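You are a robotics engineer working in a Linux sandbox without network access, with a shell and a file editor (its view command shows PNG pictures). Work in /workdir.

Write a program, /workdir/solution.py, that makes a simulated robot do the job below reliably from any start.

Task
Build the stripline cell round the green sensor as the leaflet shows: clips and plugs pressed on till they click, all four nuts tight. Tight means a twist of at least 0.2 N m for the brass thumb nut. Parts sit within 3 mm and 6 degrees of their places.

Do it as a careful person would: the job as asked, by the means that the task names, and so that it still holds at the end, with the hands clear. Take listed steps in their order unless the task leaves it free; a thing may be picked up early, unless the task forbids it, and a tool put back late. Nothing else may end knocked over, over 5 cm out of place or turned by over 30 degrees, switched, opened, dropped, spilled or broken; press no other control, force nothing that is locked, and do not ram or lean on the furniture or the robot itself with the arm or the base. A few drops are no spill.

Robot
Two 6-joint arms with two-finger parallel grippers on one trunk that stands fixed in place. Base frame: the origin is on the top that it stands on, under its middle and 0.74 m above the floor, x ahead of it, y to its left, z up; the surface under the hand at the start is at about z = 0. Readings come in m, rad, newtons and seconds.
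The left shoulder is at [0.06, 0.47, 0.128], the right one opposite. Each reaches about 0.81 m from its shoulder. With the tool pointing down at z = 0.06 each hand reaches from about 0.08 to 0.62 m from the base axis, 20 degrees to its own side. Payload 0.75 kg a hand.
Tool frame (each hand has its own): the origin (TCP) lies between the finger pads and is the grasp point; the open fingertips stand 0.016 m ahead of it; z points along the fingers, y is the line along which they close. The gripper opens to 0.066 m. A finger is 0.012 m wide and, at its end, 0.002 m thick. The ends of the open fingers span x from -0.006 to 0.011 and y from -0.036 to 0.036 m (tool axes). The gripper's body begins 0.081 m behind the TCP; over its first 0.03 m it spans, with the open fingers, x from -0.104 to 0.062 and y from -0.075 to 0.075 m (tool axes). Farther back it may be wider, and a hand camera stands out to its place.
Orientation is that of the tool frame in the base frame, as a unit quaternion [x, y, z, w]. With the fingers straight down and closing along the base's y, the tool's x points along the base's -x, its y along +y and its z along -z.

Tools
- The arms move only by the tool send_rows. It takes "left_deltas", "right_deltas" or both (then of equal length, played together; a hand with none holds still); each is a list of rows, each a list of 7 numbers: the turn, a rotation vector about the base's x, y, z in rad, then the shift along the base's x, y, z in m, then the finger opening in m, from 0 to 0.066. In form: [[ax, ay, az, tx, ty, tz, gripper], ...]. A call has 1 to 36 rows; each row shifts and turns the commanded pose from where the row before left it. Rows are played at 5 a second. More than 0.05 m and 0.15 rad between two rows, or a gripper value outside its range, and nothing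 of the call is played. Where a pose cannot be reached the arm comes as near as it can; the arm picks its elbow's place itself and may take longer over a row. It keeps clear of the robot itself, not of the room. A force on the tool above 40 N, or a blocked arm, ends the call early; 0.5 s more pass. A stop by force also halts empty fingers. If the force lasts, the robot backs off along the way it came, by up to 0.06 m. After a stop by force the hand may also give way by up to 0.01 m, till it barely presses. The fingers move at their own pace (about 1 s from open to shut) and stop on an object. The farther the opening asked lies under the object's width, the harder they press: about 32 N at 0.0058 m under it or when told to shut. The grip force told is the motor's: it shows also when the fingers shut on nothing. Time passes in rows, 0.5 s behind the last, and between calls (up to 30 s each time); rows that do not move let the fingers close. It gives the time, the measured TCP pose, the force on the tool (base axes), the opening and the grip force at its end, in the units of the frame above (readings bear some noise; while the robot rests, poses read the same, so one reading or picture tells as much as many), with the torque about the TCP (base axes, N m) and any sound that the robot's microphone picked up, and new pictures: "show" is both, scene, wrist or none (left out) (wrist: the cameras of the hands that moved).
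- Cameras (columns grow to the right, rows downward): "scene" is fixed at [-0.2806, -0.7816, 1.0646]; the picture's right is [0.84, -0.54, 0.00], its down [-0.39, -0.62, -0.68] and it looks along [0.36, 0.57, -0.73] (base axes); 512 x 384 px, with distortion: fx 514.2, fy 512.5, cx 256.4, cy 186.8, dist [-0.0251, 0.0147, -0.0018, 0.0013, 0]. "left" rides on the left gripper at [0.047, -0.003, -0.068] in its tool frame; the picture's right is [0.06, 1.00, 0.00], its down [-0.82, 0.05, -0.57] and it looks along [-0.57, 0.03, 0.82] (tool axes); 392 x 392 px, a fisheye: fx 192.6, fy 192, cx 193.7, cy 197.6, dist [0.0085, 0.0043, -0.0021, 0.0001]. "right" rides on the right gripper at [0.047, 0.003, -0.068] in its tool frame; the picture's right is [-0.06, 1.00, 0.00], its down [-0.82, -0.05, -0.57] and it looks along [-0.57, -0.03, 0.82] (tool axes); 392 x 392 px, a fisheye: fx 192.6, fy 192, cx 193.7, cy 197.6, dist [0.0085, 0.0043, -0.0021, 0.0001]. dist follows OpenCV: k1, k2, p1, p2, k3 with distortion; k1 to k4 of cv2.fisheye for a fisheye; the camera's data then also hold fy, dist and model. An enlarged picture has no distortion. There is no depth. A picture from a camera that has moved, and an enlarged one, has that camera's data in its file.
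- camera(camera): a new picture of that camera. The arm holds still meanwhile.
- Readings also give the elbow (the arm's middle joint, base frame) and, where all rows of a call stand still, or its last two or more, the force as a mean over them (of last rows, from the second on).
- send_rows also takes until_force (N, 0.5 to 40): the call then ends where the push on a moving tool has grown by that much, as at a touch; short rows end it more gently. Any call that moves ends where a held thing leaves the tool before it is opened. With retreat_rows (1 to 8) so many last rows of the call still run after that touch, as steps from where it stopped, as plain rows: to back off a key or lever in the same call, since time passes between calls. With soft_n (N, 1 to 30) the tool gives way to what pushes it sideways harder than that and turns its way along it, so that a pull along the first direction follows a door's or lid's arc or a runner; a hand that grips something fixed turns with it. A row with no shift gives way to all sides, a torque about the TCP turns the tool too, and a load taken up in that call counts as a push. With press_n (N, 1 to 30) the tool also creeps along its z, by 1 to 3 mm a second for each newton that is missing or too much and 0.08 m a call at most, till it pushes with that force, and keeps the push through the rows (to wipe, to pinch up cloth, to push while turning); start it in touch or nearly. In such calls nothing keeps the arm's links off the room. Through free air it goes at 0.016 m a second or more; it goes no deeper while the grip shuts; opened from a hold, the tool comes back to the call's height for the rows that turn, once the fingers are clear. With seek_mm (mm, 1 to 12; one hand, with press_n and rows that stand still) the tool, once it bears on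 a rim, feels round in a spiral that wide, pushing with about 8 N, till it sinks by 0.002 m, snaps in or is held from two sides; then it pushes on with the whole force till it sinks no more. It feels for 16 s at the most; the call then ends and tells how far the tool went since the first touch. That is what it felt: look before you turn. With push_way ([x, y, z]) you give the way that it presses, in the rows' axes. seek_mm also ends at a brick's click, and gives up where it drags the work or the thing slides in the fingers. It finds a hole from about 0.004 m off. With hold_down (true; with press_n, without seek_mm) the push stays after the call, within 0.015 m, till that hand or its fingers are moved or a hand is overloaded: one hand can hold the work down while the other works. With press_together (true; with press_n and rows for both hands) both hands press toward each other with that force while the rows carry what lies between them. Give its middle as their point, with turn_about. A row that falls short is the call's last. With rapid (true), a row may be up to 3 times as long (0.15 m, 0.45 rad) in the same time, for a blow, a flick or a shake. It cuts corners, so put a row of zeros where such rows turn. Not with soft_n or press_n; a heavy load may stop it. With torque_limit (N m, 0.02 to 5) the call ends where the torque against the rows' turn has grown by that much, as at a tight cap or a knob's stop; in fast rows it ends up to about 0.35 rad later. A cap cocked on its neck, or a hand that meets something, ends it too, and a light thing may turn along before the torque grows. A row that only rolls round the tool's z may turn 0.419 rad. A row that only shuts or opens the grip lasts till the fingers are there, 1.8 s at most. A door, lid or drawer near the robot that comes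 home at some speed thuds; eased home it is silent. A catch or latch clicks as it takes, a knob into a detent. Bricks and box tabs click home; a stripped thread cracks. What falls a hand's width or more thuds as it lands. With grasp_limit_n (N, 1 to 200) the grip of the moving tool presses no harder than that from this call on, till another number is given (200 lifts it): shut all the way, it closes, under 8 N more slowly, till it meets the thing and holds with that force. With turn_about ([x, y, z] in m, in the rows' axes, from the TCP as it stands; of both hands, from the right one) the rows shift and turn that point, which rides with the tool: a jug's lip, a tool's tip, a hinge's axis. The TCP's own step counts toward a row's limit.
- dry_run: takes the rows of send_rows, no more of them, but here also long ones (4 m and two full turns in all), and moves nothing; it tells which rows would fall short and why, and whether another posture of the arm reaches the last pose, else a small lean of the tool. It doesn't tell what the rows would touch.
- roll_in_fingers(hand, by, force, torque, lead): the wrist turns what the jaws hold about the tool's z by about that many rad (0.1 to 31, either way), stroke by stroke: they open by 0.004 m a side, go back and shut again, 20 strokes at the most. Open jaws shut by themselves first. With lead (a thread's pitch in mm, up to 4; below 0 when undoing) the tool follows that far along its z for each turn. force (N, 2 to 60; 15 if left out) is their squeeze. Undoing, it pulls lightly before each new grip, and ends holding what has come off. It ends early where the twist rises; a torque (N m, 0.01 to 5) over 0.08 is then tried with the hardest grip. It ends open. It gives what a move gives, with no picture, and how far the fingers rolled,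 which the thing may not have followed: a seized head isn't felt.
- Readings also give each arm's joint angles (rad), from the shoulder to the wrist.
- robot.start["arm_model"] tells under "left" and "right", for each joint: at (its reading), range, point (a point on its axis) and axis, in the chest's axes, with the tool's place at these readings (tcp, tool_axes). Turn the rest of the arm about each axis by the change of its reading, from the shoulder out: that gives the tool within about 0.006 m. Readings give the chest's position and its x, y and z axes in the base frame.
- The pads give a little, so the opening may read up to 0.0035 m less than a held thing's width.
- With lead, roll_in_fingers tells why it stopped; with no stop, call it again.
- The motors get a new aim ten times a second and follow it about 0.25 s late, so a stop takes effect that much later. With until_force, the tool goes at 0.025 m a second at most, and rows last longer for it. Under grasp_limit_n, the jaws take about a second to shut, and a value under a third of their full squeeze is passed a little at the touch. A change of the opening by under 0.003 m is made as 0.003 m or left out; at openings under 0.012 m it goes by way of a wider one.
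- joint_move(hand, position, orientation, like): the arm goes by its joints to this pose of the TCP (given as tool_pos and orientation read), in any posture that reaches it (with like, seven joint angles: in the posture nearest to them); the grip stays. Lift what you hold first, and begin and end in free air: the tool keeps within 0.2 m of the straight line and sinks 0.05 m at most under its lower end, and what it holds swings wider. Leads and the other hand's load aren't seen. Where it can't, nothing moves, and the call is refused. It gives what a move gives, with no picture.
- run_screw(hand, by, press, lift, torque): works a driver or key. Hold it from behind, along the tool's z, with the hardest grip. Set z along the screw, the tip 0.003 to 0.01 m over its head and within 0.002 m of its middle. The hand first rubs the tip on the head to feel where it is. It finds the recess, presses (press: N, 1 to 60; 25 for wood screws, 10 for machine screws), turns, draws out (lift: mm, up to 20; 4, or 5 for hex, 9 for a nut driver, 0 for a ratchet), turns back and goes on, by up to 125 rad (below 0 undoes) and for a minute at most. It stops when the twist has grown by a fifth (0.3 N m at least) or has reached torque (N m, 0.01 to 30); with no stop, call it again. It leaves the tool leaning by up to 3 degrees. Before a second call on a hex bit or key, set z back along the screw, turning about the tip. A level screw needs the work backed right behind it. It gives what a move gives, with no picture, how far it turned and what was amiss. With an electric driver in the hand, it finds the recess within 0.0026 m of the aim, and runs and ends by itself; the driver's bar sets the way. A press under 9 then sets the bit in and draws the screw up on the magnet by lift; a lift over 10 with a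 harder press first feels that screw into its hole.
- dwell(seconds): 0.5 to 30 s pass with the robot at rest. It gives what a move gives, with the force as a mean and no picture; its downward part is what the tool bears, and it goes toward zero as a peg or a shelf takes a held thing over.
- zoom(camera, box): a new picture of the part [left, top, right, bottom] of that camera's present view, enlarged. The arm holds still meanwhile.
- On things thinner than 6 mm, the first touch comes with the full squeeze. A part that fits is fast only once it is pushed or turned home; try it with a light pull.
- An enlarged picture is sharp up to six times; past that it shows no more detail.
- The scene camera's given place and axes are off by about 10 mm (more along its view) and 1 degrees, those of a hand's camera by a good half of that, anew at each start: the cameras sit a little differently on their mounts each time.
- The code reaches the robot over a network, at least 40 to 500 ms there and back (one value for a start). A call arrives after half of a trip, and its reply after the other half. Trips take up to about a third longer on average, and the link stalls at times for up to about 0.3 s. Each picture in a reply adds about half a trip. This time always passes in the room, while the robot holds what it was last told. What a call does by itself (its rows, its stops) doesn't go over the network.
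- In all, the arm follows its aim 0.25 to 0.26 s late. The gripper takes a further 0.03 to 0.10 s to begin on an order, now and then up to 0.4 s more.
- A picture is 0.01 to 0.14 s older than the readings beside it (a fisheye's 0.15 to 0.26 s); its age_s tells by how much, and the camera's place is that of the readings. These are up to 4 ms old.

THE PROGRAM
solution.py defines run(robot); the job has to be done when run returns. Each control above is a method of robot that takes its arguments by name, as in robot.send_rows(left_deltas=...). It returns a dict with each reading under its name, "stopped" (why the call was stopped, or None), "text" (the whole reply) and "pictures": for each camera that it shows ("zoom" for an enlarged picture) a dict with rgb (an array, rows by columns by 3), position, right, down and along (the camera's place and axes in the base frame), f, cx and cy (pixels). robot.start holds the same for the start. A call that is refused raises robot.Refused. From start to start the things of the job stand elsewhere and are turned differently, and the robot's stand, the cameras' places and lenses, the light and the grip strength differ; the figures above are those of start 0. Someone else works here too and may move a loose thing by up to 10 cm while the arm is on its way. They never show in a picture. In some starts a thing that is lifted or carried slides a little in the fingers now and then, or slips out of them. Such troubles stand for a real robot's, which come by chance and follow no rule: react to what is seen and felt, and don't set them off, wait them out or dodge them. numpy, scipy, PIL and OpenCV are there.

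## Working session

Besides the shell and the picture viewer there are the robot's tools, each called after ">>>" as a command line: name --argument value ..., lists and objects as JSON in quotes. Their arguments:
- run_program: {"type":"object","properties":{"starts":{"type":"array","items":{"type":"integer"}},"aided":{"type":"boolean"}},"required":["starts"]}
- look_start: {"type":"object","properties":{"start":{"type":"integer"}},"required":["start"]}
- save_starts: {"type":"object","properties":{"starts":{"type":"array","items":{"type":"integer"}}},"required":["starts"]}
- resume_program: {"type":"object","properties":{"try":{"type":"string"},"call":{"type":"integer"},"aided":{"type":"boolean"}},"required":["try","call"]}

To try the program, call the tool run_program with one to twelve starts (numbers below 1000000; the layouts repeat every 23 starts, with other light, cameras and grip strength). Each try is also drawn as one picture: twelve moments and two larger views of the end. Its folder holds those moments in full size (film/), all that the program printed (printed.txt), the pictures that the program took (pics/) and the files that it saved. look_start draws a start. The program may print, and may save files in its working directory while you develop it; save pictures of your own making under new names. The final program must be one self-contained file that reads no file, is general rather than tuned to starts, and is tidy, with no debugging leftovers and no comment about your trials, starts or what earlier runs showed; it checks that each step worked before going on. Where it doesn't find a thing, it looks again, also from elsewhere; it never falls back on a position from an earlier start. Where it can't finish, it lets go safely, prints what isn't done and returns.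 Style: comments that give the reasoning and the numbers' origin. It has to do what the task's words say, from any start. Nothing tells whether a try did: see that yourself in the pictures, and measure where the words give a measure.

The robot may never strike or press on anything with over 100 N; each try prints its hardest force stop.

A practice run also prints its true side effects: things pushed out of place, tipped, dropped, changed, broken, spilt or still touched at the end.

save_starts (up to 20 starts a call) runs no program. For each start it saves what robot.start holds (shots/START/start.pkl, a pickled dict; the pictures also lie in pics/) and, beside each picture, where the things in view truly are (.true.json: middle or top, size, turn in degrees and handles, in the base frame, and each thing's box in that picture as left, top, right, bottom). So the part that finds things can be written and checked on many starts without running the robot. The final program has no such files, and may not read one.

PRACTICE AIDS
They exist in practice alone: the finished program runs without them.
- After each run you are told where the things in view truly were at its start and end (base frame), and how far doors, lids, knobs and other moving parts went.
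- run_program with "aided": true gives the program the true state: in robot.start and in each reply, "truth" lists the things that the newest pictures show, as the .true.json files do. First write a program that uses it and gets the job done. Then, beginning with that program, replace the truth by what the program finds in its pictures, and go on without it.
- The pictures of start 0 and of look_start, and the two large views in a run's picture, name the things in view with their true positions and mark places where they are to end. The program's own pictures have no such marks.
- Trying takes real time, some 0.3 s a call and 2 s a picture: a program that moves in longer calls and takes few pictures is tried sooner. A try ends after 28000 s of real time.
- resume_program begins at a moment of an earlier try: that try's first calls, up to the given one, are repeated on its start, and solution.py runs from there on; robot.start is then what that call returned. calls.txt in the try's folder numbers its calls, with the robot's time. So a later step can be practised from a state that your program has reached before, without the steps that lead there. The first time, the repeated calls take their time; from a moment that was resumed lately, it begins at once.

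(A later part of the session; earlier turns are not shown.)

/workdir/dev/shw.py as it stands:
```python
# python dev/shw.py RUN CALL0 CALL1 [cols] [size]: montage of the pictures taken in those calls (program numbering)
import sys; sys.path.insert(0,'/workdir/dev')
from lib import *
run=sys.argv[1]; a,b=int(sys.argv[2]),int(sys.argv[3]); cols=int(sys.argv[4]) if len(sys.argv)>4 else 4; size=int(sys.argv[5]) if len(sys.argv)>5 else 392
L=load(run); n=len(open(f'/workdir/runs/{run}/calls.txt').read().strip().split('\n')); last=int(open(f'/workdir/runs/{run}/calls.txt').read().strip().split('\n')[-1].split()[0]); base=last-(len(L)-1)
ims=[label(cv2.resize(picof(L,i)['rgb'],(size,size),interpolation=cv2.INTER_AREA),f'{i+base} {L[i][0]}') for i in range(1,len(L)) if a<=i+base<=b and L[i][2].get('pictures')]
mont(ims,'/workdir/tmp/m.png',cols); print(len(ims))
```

>>> run_program --starts '[1,2,3,5,6,7,10,11,12,13]'

```text
start 1: the program ran to its end; ended at 338 s after 182 calls; force stops 0; side effects: none; picture: runs/064_start1/film.png
truly, at the start (base frame, m): pillar middle [0.386, 0.239, 0.044], turned 175.0 degrees; pillar middle [0.382, 0.187, 0.044], turned 175.0 degrees; pillar middle [0.334, 0.243, 0.044], turned 175.0 degrees; pillar middle [0.33, 0.191, 0.044], turned 175.0 degrees; white insulator middle [0.521, 0.109, 0.017], turned 115.0 degrees; white insulator middle [0.342, 0.344, 0.017], turned 37.0 degrees; green sensor middle [0.067, -0.294, 0.009], turned -16.0 degrees; copper strip middle [0.457, 0.115, 0.013], turned -90.0 degrees; cell roof middle [0.469, -0.118, 0.026], turned -87.0 degrees; brass thumb nut middle [0.412, -0.262, 0.009], turned -84.0 degrees; brass thumb nut middle [0.347, -0.357, 0.009], turned -26.0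 degrees; brass thumb nut middle [0.227, -0.226, 0.017], turned 180.0 degrees; brass thumb nut middle [0.479, -0.298, 0.009], turned -114.0 degrees; contact clip middle [0.255, 0.304, 0.008], turned 100.0 degrees; contact clip middle [0.167, 0.324, 0.008], turned 15.0 degrees; blue attenuator middle [0.252, -0.276, 0.033], turned 53.0 degrees
truly, at the end (base frame, m): pillar middle [0.386, 0.239, 0.044], turned 175.0 degrees; pillar middle [0.382, 0.187, 0.044], turned 175.0 degrees; pillar middle [0.334, 0.243, 0.044], turned 175.0 degrees; pillar middle [0.33, 0.191, 0.044], turned 175.0 degrees; white insulator middle [0.285, -0.11, 0.029], turned 49.0 degrees; copper strip middle [0.285, -0.021, 0.047], turned -90.0 degrees; cell roof middle [0.469, -0.118, 0.026], turned -87.0 degrees; brass thumb nut middle [0.412, -0.262, 0.009], turned -84.0 degrees; brass thumb nut middle [0.347, -0.357, 0.009], turned -26.0 degrees; brass thumb nut middle [0.227, -0.226, 0.017], turned 180.0 degrees; brass thumb nut middle [0.479, -0.298, 0.009], turned -114.0 degrees; contact clip middle [0.255, 0.304, 0.008], turned 100.0 degrees; contact clip middle [0.167, 0.324, 0.008], turned 15.0 degrees; blue attenuator middle [0.252, -0.276, 0.033], turned 53.0 degrees; red load middle [0.186, -0.344, 0.009], turned -143.0 degrees; coaxial plug holder middle [0.35, -0.27, 0.007], turned -90.0 degrees
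[149] Trouble: dropped
[181] The cell is built.

start 2: the program ran to its end; ended at 3049 s after 1533 calls; force stops 0; side effects: none; picture: runs/064_start2/film.png
truly, at the start (base frame, m): pillar middle [0.383, 0.279, 0.044], turned -174.0 degrees; pillar middle [0.389, 0.228, 0.044], turned -174.0 degrees; pillar middle [0.332, 0.274, 0.044], turned -174.0 degrees; pillar middle [0.337, 0.222, 0.044], turned -174.0 degrees; white insulator middle [0.157, 0.169, 0.017], turned -71.0 degrees; white insulator middle [0.466, 0.285, 0.017], turned 24.0 degrees; green sensor middle [0.498, -0.322, 0.009], turned -76.0 degrees; copper strip middle [0.474, 0.108, 0.013], turned -87.0 degrees; cell roof middle [0.498, -0.117, 0.026], turned 91.0 degrees; brass thumb nut middle [0.427, -0.392, 0.009], turned 47.0 degrees; brass thumb nut middle [0.309, -0.367, 0.009], turned 64.0 degrees; brass thumb nut middle [0.393, -0.185, 0.009], turned -63.0 degrees; brass thumb nut middle [0.178, -0.4, 0.009], turned 73.0 degrees; contact clip middle [0.402, 0.101, 0.008], turned 120.0 degrees; contact clip middle [0.401, 0.058, 0.008], turned -167.0 degrees; blue attenuator middle [0.156, -0.31, 0.009], turned -115.0 degrees
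truly, at the end (base frame, m): pillar middle [0.383, 0.279, 0.044], turned -174.0 degrees; pillar middle [0.389, 0.228, 0.044], turned -174.0 degrees; pillar middle [0.332, 0.274, 0.044], turned -174.0 degrees; pillar middle [0.337, 0.222, 0.044], turned -174.0 degrees; white insulator middle [0.157, 0.169, 0.017], turned -71.0 degrees; white insulator middle [0.466, 0.285, 0.017], turned 24.0 degrees; green sensor middle [0.144, -0.02, 0.028], turned -151.0 degrees; copper strip middle [0.474, 0.108, 0.013], turned -87.0 degrees; cell roof middle [0.498, -0.117, 0.026], turned 91.0 degrees; brass thumb nut middle [0.427, -0.392, 0.009], turned 47.0 degrees; brass thumb nut middle [0.309, -0.367, 0.009], turned 64.0 degrees; brass thumb nut middle [0.393, -0.185, 0.009], turned -63.0 degrees; brass thumb nut middle [0.178, -0.4, 0.009], turned 73.0 degrees; contact clip middle [0.402, 0.101, 0.008], turned 120.0 degrees; contact clip middle [0.401, 0.058, 0.008], turned -167.0 degrees; blue attenuator middle [0.156, -0.31, 0.009], turned -115.0 degrees
[49] Trouble: the sensor is no longer where it was
[172] Trouble: no way was found to bring the sensor to its seat
[284] Trouble: no way was found to bring the sensor to its seat
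[398] Trouble: no way was found to bring the sensor to its seat
[513] Trouble: no way was found to bring the sensor to its seat
[620] Trouble: no way was found to bring the sensor to its seat
[728] Trouble: no way was found to bring the sensor to its seat
[841] Trouble: no way was found to bring the sensor to its seat
[954] Trouble: no way was found to bring the sensor to its seat
[1065] Trouble: no way was found to bring the sensor to its seat
[1180] Trouble: no way was found to bring the sensor to its seat
[1297] Trouble: no way was found to bring the sensor to its seat
[1411] Trouble: no way was found to bring the sensor to its seat
[1529] Trouble: no way was found to bring the sensor to its seat
[1531] Not done: sensor, insulator, strip

start 3: the program ran to its end; ended at 897 s after 428 calls; force stops 0; side effects: none; picture: runs/064_start3/film.png
truly, at the start (base frame, m): pillar middle [0.39, 0.248, 0.044], turned 176.0 degrees; pillar middle [0.386, 0.196, 0.044], turned 176.0 degrees; pillar middle [0.338, 0.252, 0.044], turned 176.0 degrees; pillar middle [0.334, 0.2, 0.044], turned 176.0 degrees; white insulator middle [0.061, 0.158, 0.017], turned -33.0 degrees; white insulator middle [0.201, 0.326, 0.017], turned 30.0 degrees; green sensor middle [0.263, -0.404, 0.009], turned 0.0 degrees; copper strip middle [0.492, 0.129, 0.013], turned -102.0 degrees; cell roof middle [0.475, -0.109, 0.026], turned -92.0 degrees; brass thumb nut middle [0.431, -0.315, 0.009], turned 41.0 degrees; brass thumb nut middle [0.247, -0.25, 0.017], turned -19.0 degrees; brass thumb nut middle [0.426, -0.37, 0.009], turned -89.0 degrees; brass thumb nut middle [0.139, -0.191, 0.009], turned -165.0 degrees; contact clip middle [0.106, 0.243, 0.008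], turned -86.0 degrees; contact clip middle [0.434, 0.338, 0.008], turned 78.0 degrees; blue attenuator middle [0.067, -0.234, 0.009], turned 36.0 degrees
truly, at the end (base frame, m): white insulator middle [0.282, 0.07, 0.029], turned -23.0 degrees; white insulator middle [0.284, -0.11, 0.029], turned 169.0 degrees; green sensor middle [0.282, -0.02, 0.021], turned 90.0 degrees; copper strip middle [0.282, -0.019, 0.047], turned -89.0 degrees; cell roof middle [0.475, -0.109, 0.026], turned -92.0 degrees; brass thumb nut middle [0.431, -0.315, 0.009], turned 41.0 degrees; brass thumb nut middle [0.247, -0.25, 0.017], turned -19.0 degrees; brass thumb nut middle [0.426, -0.37, 0.009], turned -89.0 degrees; brass thumb nut middle [0.139, -0.191, 0.009], turned -165.0 degrees; contact clip middle [0.106, 0.243, 0.008], turned -86.0 degrees; blue attenuator middle [0.067, -0.234, 0.009], turned 36.0 degrees; red load middle [0.12, -0.274, 0.009], turned -84.0 degrees; coaxial plug holder middle [0.35, -0.27, 0.007], turned -90.0 degrees; brass nut board middle [0.26, -0.268, 0.004], turned -91.0 degrees; cell parts board middle [0.311, 0.23, 0.01], turned -94.0 degrees; septum rest middle [0.492, 0.129, 0.006], turned -102.0 degrees
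[151] Trouble: dropped
[174] Trouble: the left arm stopped: stopped in row 4 (left hand): the held thing left the tool;
[199] Trouble: the fingers did not get the strip
[223] Trouble: the left arm stopped: stopped in row 5 (left hand): the held thing left the tool;
[247] Trouble: the left arm stopped: stopped in row 5 (left hand): the held thing left the tool;
[272] Trouble: the left arm stopped: stopped in row 3 (left hand): the held thing left the tool;
[297] Trouble: the left arm stopped: stopped in row 5 (left hand): the held thing left the tool;
[322] Trouble: the left arm stopped: stopped in row 5 (left hand): the held thing left the tool;
[348] Trouble: the fingers did not get the strip
[361] Trouble: the strip is no longer where it was
[387] Trouble: the left arm stopped: stopped in row 5 (left hand): the held thing left the tool;
[427] The cell is built.

start 5: the program ran to its end; ended at 365 s after 185 calls; force stops 0; side effects: none; picture: runs/064_start5/film.png
truly, at the start (base frame, m): pillar middle [0.358, 0.241, 0.044], turned 177.0 degrees; pillar middle [0.355, 0.189, 0.044], turned 177.0 degrees; pillar middle [0.306, 0.244, 0.044], turned 177.0 degrees; pillar middle [0.303, 0.192, 0.044], turned 177.0 degrees; white insulator middle [0.446, 0.241, 0.017], turned 63.0 degrees; white insulator middle [0.079, 0.278, 0.017], turned -163.0 degrees; green sensor middle [0.376, -0.427, 0.009], turned 115.0 degrees; copper strip middle [0.466, 0.073, 0.013], turned -90.0 degrees; cell roof middle [0.468, -0.189, 0.025], turned 87.0 degrees; brass thumb nut middle [0.146, -0.16, 0.009], turned 0.0 degrees; brass thumb nut middle [0.179, -0.26, 0.012], turned 84.0 degrees; brass thumb nut middle [0.06, -0.135, 0.009], turned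 -54.0 degrees; brass thumb nut middle [0.247, -0.336, 0.012], turned 0.0 degrees; contact clip middle [0.39, 0.01, 0.008], turned 85.0 degrees; contact clip middle [0.114, -0.037, 0.008], turned -138.0 degrees; blue attenuator middle [0.099, -0.3, 0.009], turned -96.0 degrees
truly, at the end (base frame, m): pillar middle [0.358, 0.241, 0.044], turned 177.0 degrees; pillar middle [0.355, 0.189, 0.044], turned 177.0 degrees; pillar middle [0.306, 0.244, 0.044], turned 177.0 degrees; pillar middle [0.303, 0.192, 0.044], turned 177.0 degrees; white insulator middle [0.285, 0.069, 0.029], turned 64.0 degrees; white insulator middle [0.285, -0.111, 0.029], turned 46.0 degrees; copper strip middle [0.285, -0.02, 0.047], turned -90.0 degrees; cell roof middle [0.468, -0.189, 0.025], turned 87.0 degrees; brass thumb nut middle [0.146, -0.16, 0.009], turned 0.0 degrees; brass thumb nut middle [0.179, -0.26, 0.012], turned 84.0 degrees; brass thumb nut middle [0.06, -0.135, 0.009], turned -54.0 degrees; brass thumb nut middle [0.247, -0.336, 0.012], turned 0.0 degrees; contact clip middle [0.39, 0.01, 0.008], turned 85.0 degrees; contact clip middle [0.114, -0.037, 0.008], turned -138.0 degrees; blue attenuator middle [0.099, -0.3, 0.009], turned -96.0 degrees; red load middle [0.269, -0.396, 0.009], turned -88.0 degrees
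[158] Trouble: dropped
[184] The cell is built.

start 6: the program ran to its end; ended at 1143 s after 514 calls; force stops 0; side effects: none; picture: runs/064_start6/film.png
truly, at the start (base frame, m): pillar middle [0.379, 0.249, 0.044], turned -177.0 degrees; pillar middle [0.382, 0.198, 0.044], turned -177.0 degrees; pillar middle [0.327, 0.247, 0.044], turned -177.0 degrees; pillar middle [0.33, 0.195, 0.044], turned -177.0 degrees; white insulator middle [0.398, 0.34, 0.017], turned -78.0 degrees; white insulator middle [0.52, 0.018, 0.017], turned -165.0 degrees; green sensor middle [0.426, -0.249, 0.009], turned -101.0 degrees; copper strip middle [0.457, 0.115, 0.013], turned -90.0 degrees; cell roof middle [0.502, 0.156, 0.024], turned 88.0 degrees; brass thumb nut middle [0.496, -0.156, 0.009], turned 24.0 degrees; brass thumb nut middle [0.194, -0.379, 0.009], turned -22.0 degrees; brass thumb nut middle [0.492, -0.319, 0.009], turned 71.0 degrees; brass thumb nut middle [0.183, -0.268, 0.012], turned -103.0 degrees; contact clip middle [0.153, 0.285, 0.008], turned 3.0 degrees; contact clip middle [0.3, 0.307, 0.008], turned 179.0 degrees; blue attenuator middle [0.119, -0.037, 0.009], turned -159.0 degrees
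truly, at the end (base frame, m): pillar middle [0.379, 0.249, 0.044], turned -177.0 degrees; pillar middle [0.382, 0.198, 0.044], turned -177.0 degrees; pillar middle [0.327, 0.247, 0.044], turned -177.0 degrees; pillar middle [0.33, 0.195, 0.044], turned -177.0 degrees; white insulator middle [0.285, -0.11, 0.029], turned -110.0 degrees; copper strip middle [0.285, -0.02, 0.047], turned -90.0 degrees; cell roof middle [0.536, 0.299, 0.014], turned 150.0 degrees; brass thumb nut middle [0.496, -0.156, 0.009], turned 24.0 degrees; brass thumb nut middle [0.194, -0.379, 0.009], turned -22.0 degrees; brass thumb nut middle [0.492, -0.319, 0.009], turned 71.0 degrees; brass thumb nut middle [0.183, -0.268, 0.012], turned -103.0 degrees; contact clip middle [0.153, 0.285, 0.008], turned 3.0 degrees; blue attenuator middle [0.061, 0.021, 0.009], turned 161.0 degrees; red load middle [0.103, -0.208, 0.009], turned 8.0 degrees; coaxial plug holder middle [0.35, -0.27, 0.007], turned -90.0 degrees; cell parts board middle [0.303, 0.219, 0.01], turned -87.0 degrees
[170] Trouble: dropped
[198] Trouble: the right arm stopped: stopped in row 3 (right hand): the held thing left the too
[221] Trouble: the fingers did not get the strip
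[247] Trouble: the fingers did not get the strip
[272] Trouble: the right arm stopped: stopped in row 3 (right hand): the held thing left the too
[298] Trouble: the right arm stopped: stopped in row 3 (right hand): the held thing left the too
[325] Trouble: the fingers did not get the strip
[349] Trouble: the fingers did not get the strip
[375] Trouble: the right arm stopped: stopped in row 3 (right hand): the held thing left the too
[400] Trouble: the fingers did not get the strip
[426] Trouble: the right arm stopped: stopped in row 4 (right hand): the held thing left the too
[451] Trouble: the right arm stopped: stopped in row 5 (right hand): the held thing left the too
[477] Trouble: the right arm stopped: stopped in row 15 (right hand): the held thing left the to
[513] The cell is built.

start 7: the program ran to its end; ended at 1002 s after 472 calls; force stops 0; side effects: none; picture: runs/064_start7/film.png
truly, at the start (base frame, m): pillar middle [0.378, 0.256, 0.044], turned 180.0 degrees; pillar middle [0.378, 0.204, 0.044], turned 180.0 degrees; pillar middle [0.326, 0.256, 0.044], turned 180.0 degrees; pillar middle [0.326, 0.204, 0.044], turned 180.0 degrees; white insulator middle [0.112, 0.222, 0.017], turned -40.0 degrees; white insulator middle [0.157, 0.246, 0.017], turned 151.0 degrees; green sensor middle [0.55, -0.274, 0.009], turned 158.0 degrees; copper strip middle [0.509, 0.123, 0.013], turned -92.0 degrees; cell roof middle [0.492, -0.117, 0.026], turned -81.0 degrees; brass thumb nut middle [0.033, -0.246, 0.009], turned -169.0 degrees; brass thumb nut middle [0.472, -0.361, 0.009], turned 147.0 degrees; brass thumb nut middle [0.257, -0.422, 0.009], turned 98.0 degrees; brass thumb nut middle [0.121, -0.096, 0.009], turned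 -100.0 degrees; contact clip middle [0.439, 0.31, 0.008], turned -3.0 degrees; contact clip middle [0.207, 0.306, 0.008], turned 45.0 degrees; blue attenuator middle [0.115, -0.304, 0.009], turned 41.0 degrees
truly, at the end (base frame, m): pillar middle [0.378, 0.256, 0.044], turned 180.0 degrees; pillar middle [0.378, 0.204, 0.044], turned 180.0 degrees; pillar middle [0.326, 0.256, 0.044], turned 180.0 degrees; pillar middle [0.326, 0.204, 0.044], turned 180.0 degrees; white insulator middle [0.285, 0.07, 0.029], turned 17.0 degrees; white insulator middle [0.285, -0.11, 0.029], turned 29.0 degrees; green sensor middle [0.284, -0.02, 0.021], turned -90.0 degrees; copper strip middle [0.316, -0.025, 0.024], turned -90.0 degrees; cell roof middle [0.492, -0.117, 0.026], turned -81.0 degrees; brass thumb nut middle [0.033, -0.246, 0.009], turned -169.0 degrees; brass thumb nut middle [0.472, -0.361, 0.009], turned 147.0 degrees; brass thumb nut middle [0.257, -0.422, 0.009], turned 98.0 degrees; brass thumb nut middle [0.121, -0.096, 0.009], turned -100.0 degrees; contact clip middle [0.207, 0.306, 0.008], turned 45.0 degrees; blue attenuator middle [0.115, -0.304, 0.009], turned 41.0 degrees; red load middle [0.452, -0.301, 0.009], turned 122.0 degrees
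[133] Trouble: dropped
[157] Trouble: the right arm stopped: stopped in row 4 (right hand): the held thing left the too
[182] Trouble: the right arm stopped: stopped in row 3 (right hand): the held thing left the too
[210] Trouble: the right arm stopped: stopped in row 3 (right hand): the held thing left the too
[239] Trouble: the right arm stopped: stopped in row 3 (right hand): the held thing left the too
[263] Trouble: the right arm stopped: stopped in row 3 (right hand): the held thing left the too
[290] Trouble: the left arm stopped: stopped in row 5 (left hand): the held thing left the tool;
[316] Trouble: the right arm stopped: stopped in row 3 (right hand): the held thing left the too
[341] Trouble: the right arm stopped: stopped in row 4 (right hand): the held thing left the too
[368] Trouble: the right arm stopped: stopped in row 3 (right hand): the held thing left the too
[392] Trouble: the left arm stopped: stopped in row 4 (left hand): the held thing left the tool;
[417] Trouble: the right arm stopped: stopped in row 3 (right hand): the held thing left the too
[442] Trouble: the left arm stopped: stopped in row 4 (left hand): the held thing left the tool;
[468] Trouble: the right arm stopped: stopped in row 3 (right hand): the held thing left the too
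[470] Not done: strip

start 10: the program ran to its end; ended at 684 s after 369 calls; force stops 0; side effects: none; picture: runs/064_start10/film.png
truly, at the start (base frame, m): pillar middle [0.372, 0.245, 0.044], turned 180.0 degrees; pillar middle [0.371, 0.193, 0.044], turned 180.0 degrees; pillar middle [0.32, 0.246, 0.044], turned 180.0 degrees; pillar middle [0.319, 0.194, 0.044], turned 180.0 degrees; white insulator middle [0.322, 0.301, 0.017], turned -173.0 degrees; white insulator middle [0.125, 0.279, 0.017], turned 83.0 degrees; green sensor middle [0.451, -0.209, 0.009], turned -75.0 degrees; copper strip middle [0.459, 0.159, 0.013], turned -88.0 degrees; cell roof middle [0.486, -0.042, 0.026], turned 82.0 degrees; brass thumb nut middle [0.468, -0.357, 0.009], turned 0.0 degrees; brass thumb nut middle [0.128, -0.17, 0.017], turned -175.0 degrees; brass thumb nut middle [0.277, -0.296, 0.009], turned 74.0 degrees; brass thumb nut middle [0.129, -0.284, 0.009], turned 68.0 degrees; contact clip middle [0.394, 0.355, 0.008], turned 129.0 degrees; contact clip middle [0.145, 0.191, 0.008], turned -142.0 degrees; blue attenuator middle [0.518, -0.189, 0.009], turned 171.0 degrees
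truly, at the end (base frame, m): pillar middle [0.372, 0.245, 0.044], turned 180.0 degrees; pillar middle [0.371, 0.193, 0.044], turned 180.0 degrees; pillar middle [0.32, 0.246, 0.044], turned 180.0 degrees; pillar middle [0.319, 0.194, 0.044], turned 180.0 degrees; white insulator middle [0.284, 0.071, 0.029], turned -178.0 degrees; white insulator middle [0.284, -0.109, 0.029], turned -167.0 degrees; green sensor middle [0.284, -0.018, 0.021], turned -90.0 degrees; copper strip middle [0.284, -0.019, 0.047], turned -90.0 degrees; cell roof middle [0.546, -0.412, 0.014], turned 61.0 degrees; brass thumb nut middle [0.468, -0.357, 0.009], turned 0.0 degrees; brass thumb nut middle [0.128, -0.17, 0.017], turned -175.0 degrees; brass thumb nut middle [0.277, -0.296, 0.009], turned 74.0 degrees; brass thumb nut middle [0.129, -0.284, 0.009], turned 68.0 degrees; contact clip middle [0.394, 0.355, 0.008], turned 129.0 degrees; contact clip middle [0.145, 0.191, 0.008], turned -142.0 degrees; blue attenuator middle [0.518, -0.189, 0.009], turned 171.0 degrees
[97] Trouble: the insulator is no longer where it was
[159] Trouble: the insulator sticks half way
[218] Trouble: dropped
[247] Trouble: the left arm stopped: stopped in row 9 (left hand): the held thing left the tool;
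[270] Trouble: the right arm stopped: stopped in row 4 (right hand): the held thing left the too
[301] Trouble: the fingers did not get the strip
[327] Trouble: the right arm stopped: stopped in row 4 (right hand): the held thing left the too
[368] The cell is built.

start 11: the program ran to its end; ended at 409 s after 205 calls; force stops 0; side effects: none; picture: runs/064_start11/film.png
truly, at the start (base frame, m): pillar middle [0.372, 0.266, 0.044], turned -173.0 degrees; pillar middle [0.378, 0.215, 0.044], turned -173.0 degrees; pillar middle [0.32, 0.26, 0.044], turned -173.0 degrees; pillar middle [0.326, 0.209, 0.044], turned -173.0 degrees; white insulator middle [0.59, 0.195, 0.017], turned -78.0 degrees; white insulator middle [0.395, 0.039, 0.017], turned 67.0 degrees; green sensor middle [0.314, -0.373, 0.009], turned -96.0 degrees; copper strip middle [0.457, 0.115, 0.013], turned -90.0 degrees; cell roof middle [0.459, -0.108, 0.026], turned -88.0 degrees; brass thumb nut middle [0.523, -0.306, 0.009], turned -83.0 degrees; brass thumb nut middle [0.158, -0.002, 0.009], turned 34.0 degrees; brass thumb nut middle [0.201, -0.335, 0.012], turned 179.0 degrees; brass thumb nut middle [0.068, -0.186, 0.009], turned -85.0 degrees; contact clip middle [0.235, 0.202, 0.016], turned -56.0 degrees; contact clip middle [0.115, 0.233, 0.008], turned 7.0 degrees; blue attenuator middle [0.049, -0.306, 0.009], turned -20.0 degrees
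truly, at the end (base frame, m): pillar middle [0.378, 0.215, 0.044], turned -173.0 degrees; pillar middle [0.326, 0.209, 0.044], turned -173.0 degrees; white insulator middle [0.285, 0.07, 0.029], turned -163.0 degrees; white insulator middle [0.285, -0.11, 0.029], turned 125.0 degrees; green sensor middle [0.284, -0.02, 0.021], turned -90.0 degrees; copper strip middle [0.285, -0.021, 0.047], turned -90.0 degrees; cell roof middle [0.459, -0.108, 0.026], turned -88.0 degrees; brass thumb nut middle [0.523, -0.306, 0.009], turned -83.0 degrees; brass thumb nut middle [0.158, -0.002, 0.009], turned 34.0 degrees; brass thumb nut middle [0.201, -0.335, 0.012], turned 179.0 degrees; brass thumb nut middle [0.068, -0.186, 0.009], turned -85.0 degrees; contact clip middle [0.235, 0.202, 0.016], turned -56.0 degrees; contact clip middle [0.115, 0.233, 0.008], turned 7.0 degrees; blue attenuator middle [0.049, -0.306, 0.009], turned -20.0 degrees; red load middle [0.131, -0.068, 0.009], turned 173.0 degrees; coaxial plug holder middle [0.35, -0.27, 0.007], turned -90.0 degrees
[145] Trouble: dropped
[169] Trouble: the fingers did not get the strip
[204] The cell is built.

start 12: the program ran to its end; ended at 852 s after 438 calls; force stops 0; side effects: none; picture: runs/064_start12/film.png
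truly, at the start (base frame, m): pillar middle [0.378, 0.256, 0.044], turned 180.0 degrees; pillar middle [0.378, 0.204, 0.044], turned 180.0 degrees; pillar middle [0.326, 0.256, 0.044], turned 180.0 degrees; pillar middle [0.326, 0.204, 0.044], turned 180.0 degrees; white insulator middle [0.058, 0.156, 0.017], turned 130.0 degrees; white insulator middle [0.298, 0.383, 0.017], turned -82.0 degrees; green sensor middle [0.485, -0.264, 0.009], turned 169.0 degrees; copper strip middle [0.488, 0.121, 0.013], turned -93.0 degrees; cell roof middle [0.485, -0.106, 0.026], turned -89.0 degrees; brass thumb nut middle [0.339, -0.37, 0.009], turned 88.0 degrees; brass thumb nut middle [0.443, -0.393, 0.009], turned -161.0 degrees; brass thumb nut middle [0.407, -0.266, 0.009], turned -19.0 degrees; brass thumb nut middle [0.088, -0.172, 0.009], turned 138.0 degrees; contact clip middle [0.431, 0.298, 0.008], turned 150.0 degrees; contact clip middle [0.054, 0.278, 0.008], turned 112.0 degrees; blue attenuator middle [0.135, -0.076, 0.009], turned -16.0 degrees
truly, at the end (base frame, m): pillar middle [0.378, 0.256, 0.044], turned 180.0 degrees; pillar middle [0.378, 0.204, 0.044], turned 180.0 degrees; pillar middle [0.326, 0.256, 0.044], turned 180.0 degrees; pillar middle [0.326, 0.204, 0.044], turned 180.0 degrees; white insulator middle [0.285, -0.11, 0.029], turned 102.0 degrees; white insulator middle [0.285, 0.07, 0.029], turned -70.0 degrees; green sensor middle [0.284, -0.02, 0.021], turned -90.0 degrees; copper strip middle [0.285, -0.021, 0.047], turned -90.0 degrees; cell roof middle [0.485, -0.106, 0.026], turned -89.0 degrees; brass thumb nut middle [0.339, -0.37, 0.009], turned 88.0 degrees; brass thumb nut middle [0.443, -0.393, 0.009], turned -161.0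 degrees; brass thumb nut middle [0.407, -0.266, 0.009], turned -19.0 degrees; brass thumb nut middle [0.088, -0.172, 0.009], turned 138.0 degrees; contact clip middle [0.054, 0.278, 0.008], turned 112.0 degrees; blue attenuator middle [0.135, -0.076, 0.009], turned -16.0 degrees; red load middle [0.244, -0.415, 0.009], turned -106.0 degrees
[143] Trouble: dropped
[167] Trouble: the left arm stopped: stopped in row 5 (left hand): the held thing left the tool;
[191] Trouble: the left arm stopped: stopped in row 11 (left hand): the held thing left the tool
[219] Trouble: the left arm stopped: stopped in row 10 (left hand): the held thing left the tool
[252] Trouble: the right arm stopped: stopped in row 3 (right hand): the held thing left the too
[281] Trouble: the left arm stopped: stopped in row 3 (left hand): the held thing left the tool;
[306] Trouble: the fingers did not get the strip
[333] Trouble: the right arm stopped: stopped in row 4 (right hand): the held thing left the too
[356] Trouble: the fingers did not get the strip
[379] Trouble: the fingers did not get the strip
[437] The cell is built.

start 13: the program ran to its end; ended at 336 s after 177 calls; force stops 0; side effects: none; picture: runs/064_start13/film.png
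truly, at the start (base frame, m): pillar middle [0.363, 0.301, 0.044], turned -162.0 degrees; pillar middle [0.378, 0.251, 0.044], turned -162.0 degrees; pillar middle [0.313, 0.285, 0.044], turned -162.0 degrees; pillar middle [0.329, 0.236, 0.044], turned -162.0 degrees; white insulator middle [0.531, 0.127, 0.017], turned 76.0 degrees; white insulator middle [0.068, 0.224, 0.017], turned 32.0 degrees; green sensor middle [0.072, -0.327, 0.009], turned -89.0 degrees; copper strip middle [0.457, 0.115, 0.013], turned -90.0 degrees; cell roof middle [0.478, -0.075, 0.023], turned 178.0 degrees; brass thumb nut middle [0.114, -0.195, 0.009], turned 111.0 degrees; brass thumb nut middle [0.374, -0.391, 0.009], turned -143.0 degrees; brass thumb nut middle [0.299, -0.361, 0.009], turned -11.0 degrees; brass thumb nut middle [0.214, -0.399, 0.009], turned -2.0 degrees; contact clip middle [0.254, 0.31, 0.008], turned 23.0 degrees; contact clip middle [0.06, 0.061, 0.008], turned 102.0 degrees; blue attenuator middle [0.465, -0.315, 0.009], turned -89.0 degrees
truly, at the end (base frame, m): pillar middle [0.363, 0.301, 0.044], turned -162.0 degrees; pillar middle [0.378, 0.251, 0.044], turned -162.0 degrees; pillar middle [0.313, 0.285, 0.044], turned -162.0 degrees; pillar middle [0.329, 0.236, 0.044], turned -162.0 degrees; white insulator middle [0.285, 0.07, 0.029], turned 14.0 degrees; white insulator middle [0.285, -0.11, 0.029], turned -159.0 degrees; green sensor middle [0.284, -0.02, 0.021], turned -90.0 degrees; copper strip middle [0.284, -0.02, 0.047], turned -90.0 degrees; cell roof middle [0.478, -0.075, 0.023], turned 178.0 degrees; brass thumb nut middle [0.114, -0.195, 0.009], turned 111.0 degrees; brass thumb nut middle [0.374, -0.391, 0.009], turned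 -143.0 degrees; brass thumb nut middle [0.299, -0.361, 0.009], turned -11.0 degrees; brass thumb nut middle [0.214, -0.399, 0.009], turned -2.0 degrees; contact clip middle [0.254, 0.31, 0.008], turned 23.0 degrees; contact clip middle [0.06, 0.061, 0.008], turned 102.0 degrees; blue attenuator middle [0.465, -0.315, 0.009], turned -89.0 degrees
[70] Trouble: the insulator is no longer where it was
[143] Trouble: dropped
[176] The cell is built.
```

```bash
cd /workdir; cut -c1-130 runs/064_start2/trace.txt | grep -v resync | head -40; grep "take sensor" runs/064_start2/trace.txt | cut -d' ' -f4- | cut -c1-60 | tail -12
```

```text
[43] missing [] weak []
[43] CP sensor0 82 391
[46]   seen sensor r [  9.  -11.   14.7 -43.3 174.3] 0.77 I 0.28
[49]   seen sensor r NONE
Trouble: the sensor is no longer where it was
[49] TROUBLE above
[51] CP sensor0 126 423
[61]   seen sensor r [  0.    0.4  16.8 -41.2 174.7] 0.78 I 0.33
[61] hunt sensor [([0.538, -0.38, 0.009], 'I', 0.78)]
[64]   seen sensor r [-0.  -1.1 -0.2  0.3 -0.1] 0.77 I 0.22
[64] take sensor r to [ 0.13 -0.1 ] 22.57 40 50 [0.538, -0.381, 0.009]
[75]   held [ 0.1  0.1 -0.4 -0.1] [0.74, 0.74, 0.74] w 34.8
[84]   seen sensor r [ 0.9 -2.1 -0.2  0.  -0.1] 0.77 E -0.27
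[84] take sensor r to [ 0.13 -0.02] 20.19 0 0 [0.141, -0.102, 0.028]
[93]   held [ 0.9  0.1 -1.2 -0.5] [0.77, 0.77, 0.77] w 34.8
[102]   seen sensor r [-1.7 -1.2 -0.2  0.1 -0.2] 0.77 E -0.21
[102] take sensor r to [ 0.13 -0.02] 20.17 0 0 [0.138, -0.021, 0.028]
[110]   held [ 0.7  0.1 -0.7 -0.6] [0.76, 0.76, 0.76] w 34.8
[119]   seen sensor r [ 1.   1.8 -1.   0.1 -0.1] 0.77 E -1.0
[119] take sensor r to [ 0.13 -0.02] 20.17 0 0 [0.141, -0.018, 0.027]
[130]   held [ 1.1  0.1 -1.7 -0.5] [0.76, 0.76, 0.76] w 34.8
[139]   seen sensor r [-1.1  1.9 -0.3  0.1 -0.2] 0.77 E -0.32
[139] take sensor r to [ 0.13 -0.02] 20.17 0 0 [0.139, -0.018, 0.028]
[147]   held [ 0.8  0.1 -1.  -0.6] [0.77, 0.77, 0.77] w 34.8
[156]   seen sensor r [-1.  -0.6 -0.6  0.1 -0.2] 0.78 E -0.57
[156] take sensor r to [ 0.13 -0.02] 20.17 0 0 [0.139, -0.021, 0.027]
[166]   held [ 1.6  0.1 -1.4 -0.4] [0.77, 0.77, 0.77] w 34.8
Trouble: no way was found to bring the sensor to its seat
[172] TROUBLE above
[174] CP sensor0 374 725
[177]   seen sensor r [-0.5  1.9 -0.4  0.1 -0.2] 0.78 E -0.37
[177] take sensor r to [ 0.13 -0.02] 20.17 0 0 [0.14, -0.018, 0.028]
[187]   held [ 0.4  0.1 -1.5 -0.6] [0.74, 0.74, 0.74] w 34.8
[196]   seen sensor r [-0.6 -0.4 -0.4  0.1 -0.1] 0.78 E -0.45
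[196] take sensor r to [ 0.13 -0.02] 20.17 0 0 [0.139, -0.02, 0.028]
[206]   held [ 0.8  0.1 -0.9 -0.6] [0.77, 0.77, 0.77] w 34.8
[215]   seen sensor r [-1.2 -1.6 -0.6  0.1 -0.2] 0.78 E -0.59
[215] take sensor r to [ 0.13 -0.02] 20.17 0 0 [0.139, -0.022, 0.027]
[225]   held [ 1.   0.2 -1.8 -0.5] [0.77, 0.77, 0.77] w 34.8
[234]   seen sensor r [ 0.4 -0.8 -0.3  0.1 -0.2] 0.78 E -0.3
r to [ 0.13 -0.02] 20.17 0 0 [0.138, -0.021, 0.028]
r to [ 0.13 -0.02] 20.17 0 0 [0.138, -0.02, 0.027]
r to [ 0.13 -0.02] 20.16 0 0 [0.14, -0.019, 0.028]
r to [ 0.13 -0.02] 20.17 0 0 [0.139, -0.02, 0.027]
r to [ 0.13 -0.02] 20.17 0 0 [0.139, -0.021, 0.028]
r to [ 0.13 -0.02] 20.16 0 0 [0.139, -0.021, 0.027]
r to [ 0.13 -0.02] 20.17 0 0 [0.141, -0.022, 0.028]
r to [ 0.13 -0.02] 20.17 0 0 [0.139, -0.023, 0.028]
r to [ 0.13 -0.02] 20.17 0 0 [0.141, -0.016, 0.028]
r to [ 0.13 -0.02] 20.16 0 0 [0.139, -0.021, 0.027]
r to [ 0.13 -0.02] 20.17 0 0 [0.141, -0.018, 0.028]
r to [ 0.13 -0.02] 20.16 0 0 [0.139, -0.02, 0.028]
```

```bash
cd /workdir && sed -n '/    def free_places/,/    def mask/p' src/75_bench.py; sed -n '/^def by_its_slots/,/^def /p' src/70_find.py; grep -n "^ON_END\|^ANY_WAY\|^LYING\|^UPRIGHT" -A1 src/*.py | cut -c1-190
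```

```text
    def free_places(self, kind, relief):
        """Spot by spot, from its seats outward, the ways in which a part could be set down on the bare bench."""
        stable = [LYING] if kind in PLUGS else [rest for rest in kind.rests if rest is not INVERTED]
        stops = [stop.set_on(np.zeros(3)) for stop in postures(kind, stable, 30)]
        footprints = apply(np.array([stop.pose for stop in stops]), kind.points)
        spots = np.mgrid[0.1:0.55:0.02, -0.42:0.43:0.02, 0:1].reshape(3, -1).T
        seats = np.mean([(self.plate.pose @ seat)[:3, 3] for seat in self.open_seats(kind)], 0)
        used = []
        for spot in spots[np.argsort(norm(spots - seats, axis=1))]:
            if all(norm(spot - other) > 0.07 for other in used):
                # An open finger needs 24 mm beside a small part; a large one is held well inside its own outline.
                bare = relief.top(footprints + spot, 0.008 if kind.large else 0.024).max(1) < 2 * MM
                if bare.mean() > (0 if kind.large else 0.9):
                    used.append(spot)
                    yield [stop.set_on(spot) for stop, fits in zip(stops, bare) if fits]

    def mask(self, view, but=()):
def by_its_slots(view, sensor):
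    """The sensor with its slotted top to the right side, if this view shows one of its two broad faces."""
    # The sensor is 18 mm high. Its dark slots take up well over a tenth of its top's middle, and its bottom has none.
    facing = unit(view.eye - sensor.middle) @ sensor.pose[:3, 2]
    face = apply(sensor.pose, np.mgrid[-6:7:6, -16:16:0.5, 0:1].reshape(3, -1).T * MM + Z * 0.018 * (facing > 0))
    slotted = (view.at(view.odds, view.project(face))[:, SENSOR.colour] < 0.5).mean() > 0.1
    if abs(facing) < 0.35 or slotted == (facing > 0):
        return sensor
    return sensor.moved(sensor.pose @ frame(INVERTED, Z * 0.018))


def find_leaflet(views, plate):
src/35_parts.py:48:UPRIGHT, INVERTED, LYING, ON_END = np.eye(3), about(Y, np.pi), about(Y, np.pi / 2), about(X, np.pi / 2)
src/35_parts.py-49-
--
src/35_parts.py:77:ANY_WAY = [UPRIGHT, LYING, INVERTED]
src/35_parts.py-78-STRIP_OUTLINE = np.array([(10, -100), (24, -60), (24, 60), (10, 100), (-10, 100), (-24, 60), (-24, -60), (-10, -100)])
```

```bash
cd /workdir && grep "sensor" runs/063_start2/trace.txt | cut -c1-110 | head -5; python dev/shw.py 064_start2 45 84 6 270
```

```text
[44] CP sensor0 79 412
[47]   seen sensor r [ 2.4 -1.2 -2.9 -3.2 -1.2] 0.74 U -1.35
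[47] take sensor r direct 0.37 3 0 [0.494, -0.323, 0.009]
[69]   seen sensor r [ 0.5 -0.1 -0.7 -0.3  0.3] 0.75 U 11.05
15
```

View /workdir/tmp/m.png

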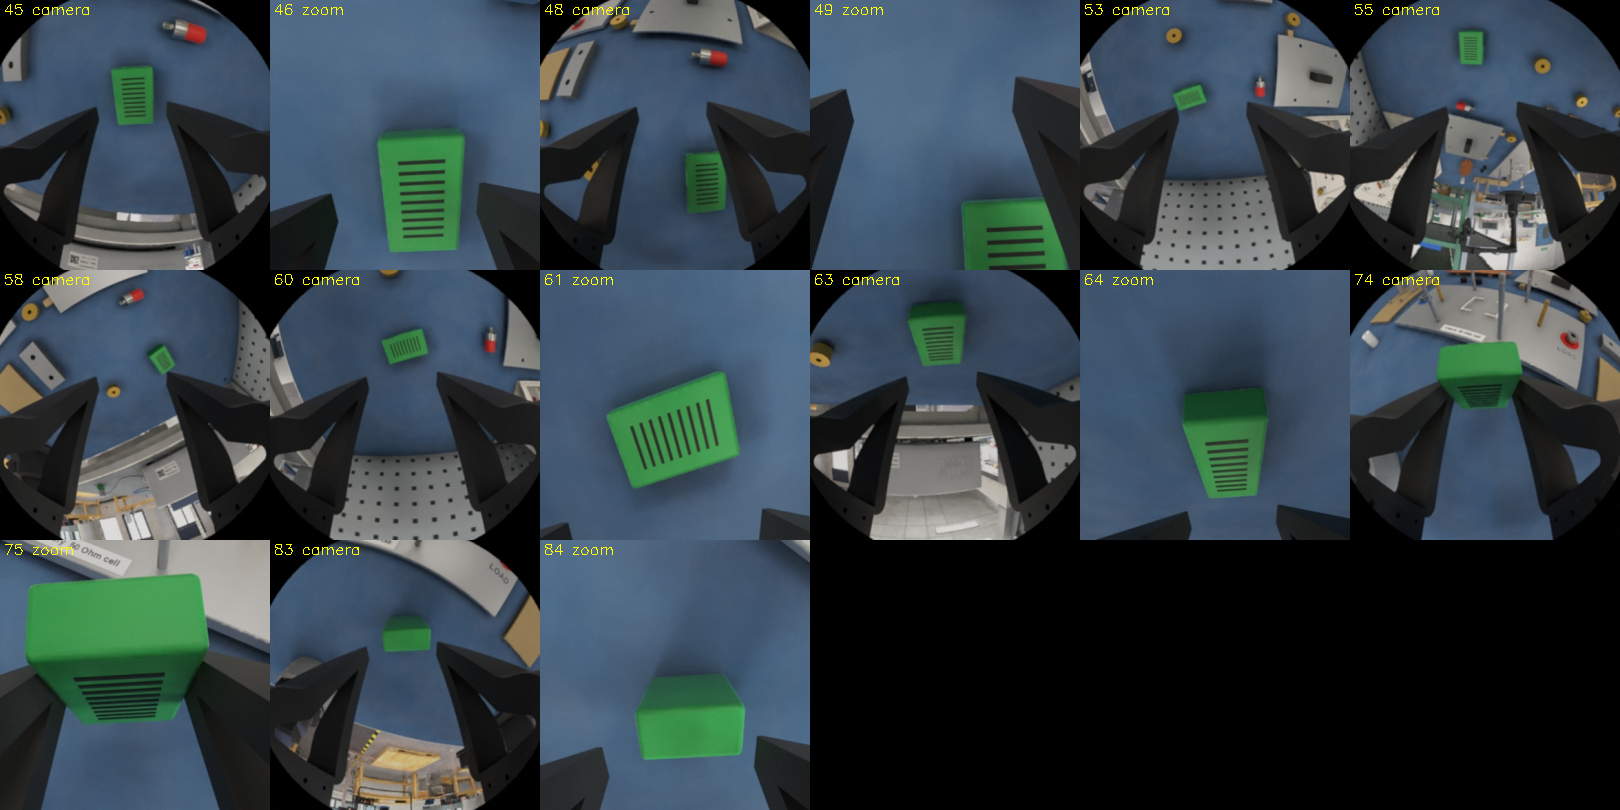

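```bash
cd /workdir && sed -n '/^class Picture/,/^class View/p' src/38_view.py src/20_cam.py | grep -v '^\s*$' | head -75
```

```text
class Picture:
    """One picture with its lens. Points are given in the camera's own axes (right, down, along)."""
    BENCH_TOP = np.float32([76, 101, 134])               # its blue in a camera with a middling cast and exposure
    def __init__(self, data, gains=np.ones(3)):
        self.rgb = data["rgb"]
        self.f = np.array([data["f"], data.get("fy", data["f"])], float)
        self.c = np.array([data["cx"], data["cy"]], float)
        self.fisheye = data.get("model") == "fisheye"    # else it is an enlarged picture, with no distortion
        self.dist = data.get("dist")
        self.size = np.array(self.rgb.shape[1::-1])
        raw = cv2.GaussianBlur(self.rgb.astype(np.float32), (0, 0), 0.7)
        smooth = raw * np.float32(gains)
        # A channel that is burnt out is taken to be as bright as any other, so that white stays white.
        smooth += np.clip((raw - 240) / 10, 0, 1) * (smooth.max(-1, keepdims=True) - smooth)
        self.soft = np.sqrt(smooth + 4)                  # the root evens out the grain of dark and bright things
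        # Red and blue against green, and green itself, all against the bench top. In logarithms, shade shifts only
        # the last; the 12 keeps the grain of black things from counting as colour.
        self.hue = np.log((smooth + 12) / (self.BENCH_TOP + 12)) @ np.float32([[1, 0, 0], [-1, -1, 1], [0, 1, 0]])
    def balance(self):
        """Gains for red, green and blue that undo the camera's cast and exposure; the picture must show the bench.
        Whatever the cast, the bench top is the bluest of all large things, and bluer than grey by 0.5.
        """
        lit = self.shows(self.grid, 12)
        blueness = self.hue[lit, 1] - self.hue[lit, 0]
        return self.BENCH_TOP / np.median(self.rgb[lit][blueness > np.percentile(blueness, 90) - 0.25], 0)
    def odds(self):
        """How likely each pixel is to show each material."""
        off = np.stack([np.square((self.hue - mean) / spread).sum(-1) for mean, spread in zip(HUES, HUE_SPREADS)], -1)
        fit = (1 + off / 8) ** -5                        # long tails, for highlights and shadows
        fit /= fit.sum(-1, keepdims=True)
        return np.dstack([fit, fit[..., [GREY, BLACK, WOOD]].sum(-1)])      # what steel may mirror
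    @property
    def grid(self):
        return np.indices(self.size[::-1])[::-1].transpose(1, 2, 0)
    def _bend(self, t):
        k, t2 = self.dist, t * t
        return 1 + t2 * (k[0] + t2 * (k[1] + t2 * (k[2] + t2 * k[3])))
    def pixel(self, q):
        if self.fisheye:
            r = np.hypot(q[..., 0], q[..., 1]) + 1e-12
            t = np.minimum(np.arctan2(r, q[..., 2]), 1.7)
            x = q[..., :2] * (t * self._bend(t) / r)[..., None]
        else:
            x = q[..., :2] / np.maximum(q[..., 2:], 1e-4)
        return x * self.f + self.c
    def ray(self, uv):
        x = (np.asarray(uv, float) - self.c) / self.f
        if self.fisheye:
            bent = norm(x, axis=-1) + 1e-12
            t = bent
            for _ in range(5):
                t = bent / self._bend(t)
            return np.concatenate([x * (np.sin(t) / bent)[..., None], np.cos(t)[..., None]], -1)
        return unit(np.concatenate([x, np.ones_like(x[..., :1])], -1))
    def shows(self, uv, margin=3):
        inside = np.all((uv >= margin) & (uv <= self.size - 1 - margin), axis=-1)
        if self.fisheye:                                 # the corners lie outside the image circle, 205 px in radius
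            inside &= norm(uv - self.c, axis=-1) < 205 - margin
        return inside
    def sample(self, layer, uv):
        uv = np.clip(uv, -10, 2000).astype(np.float32)
        grid = uv.reshape(uv.shape[0], -1, 2)
        out = cv2.remap(layer, grid[..., 0], grid[..., 1], cv2.INTER_LINEAR, borderMode=cv2.BORDER_REPLICATE)
        return out.reshape(uv.shape[:-1] + layer.shape[2:])
```

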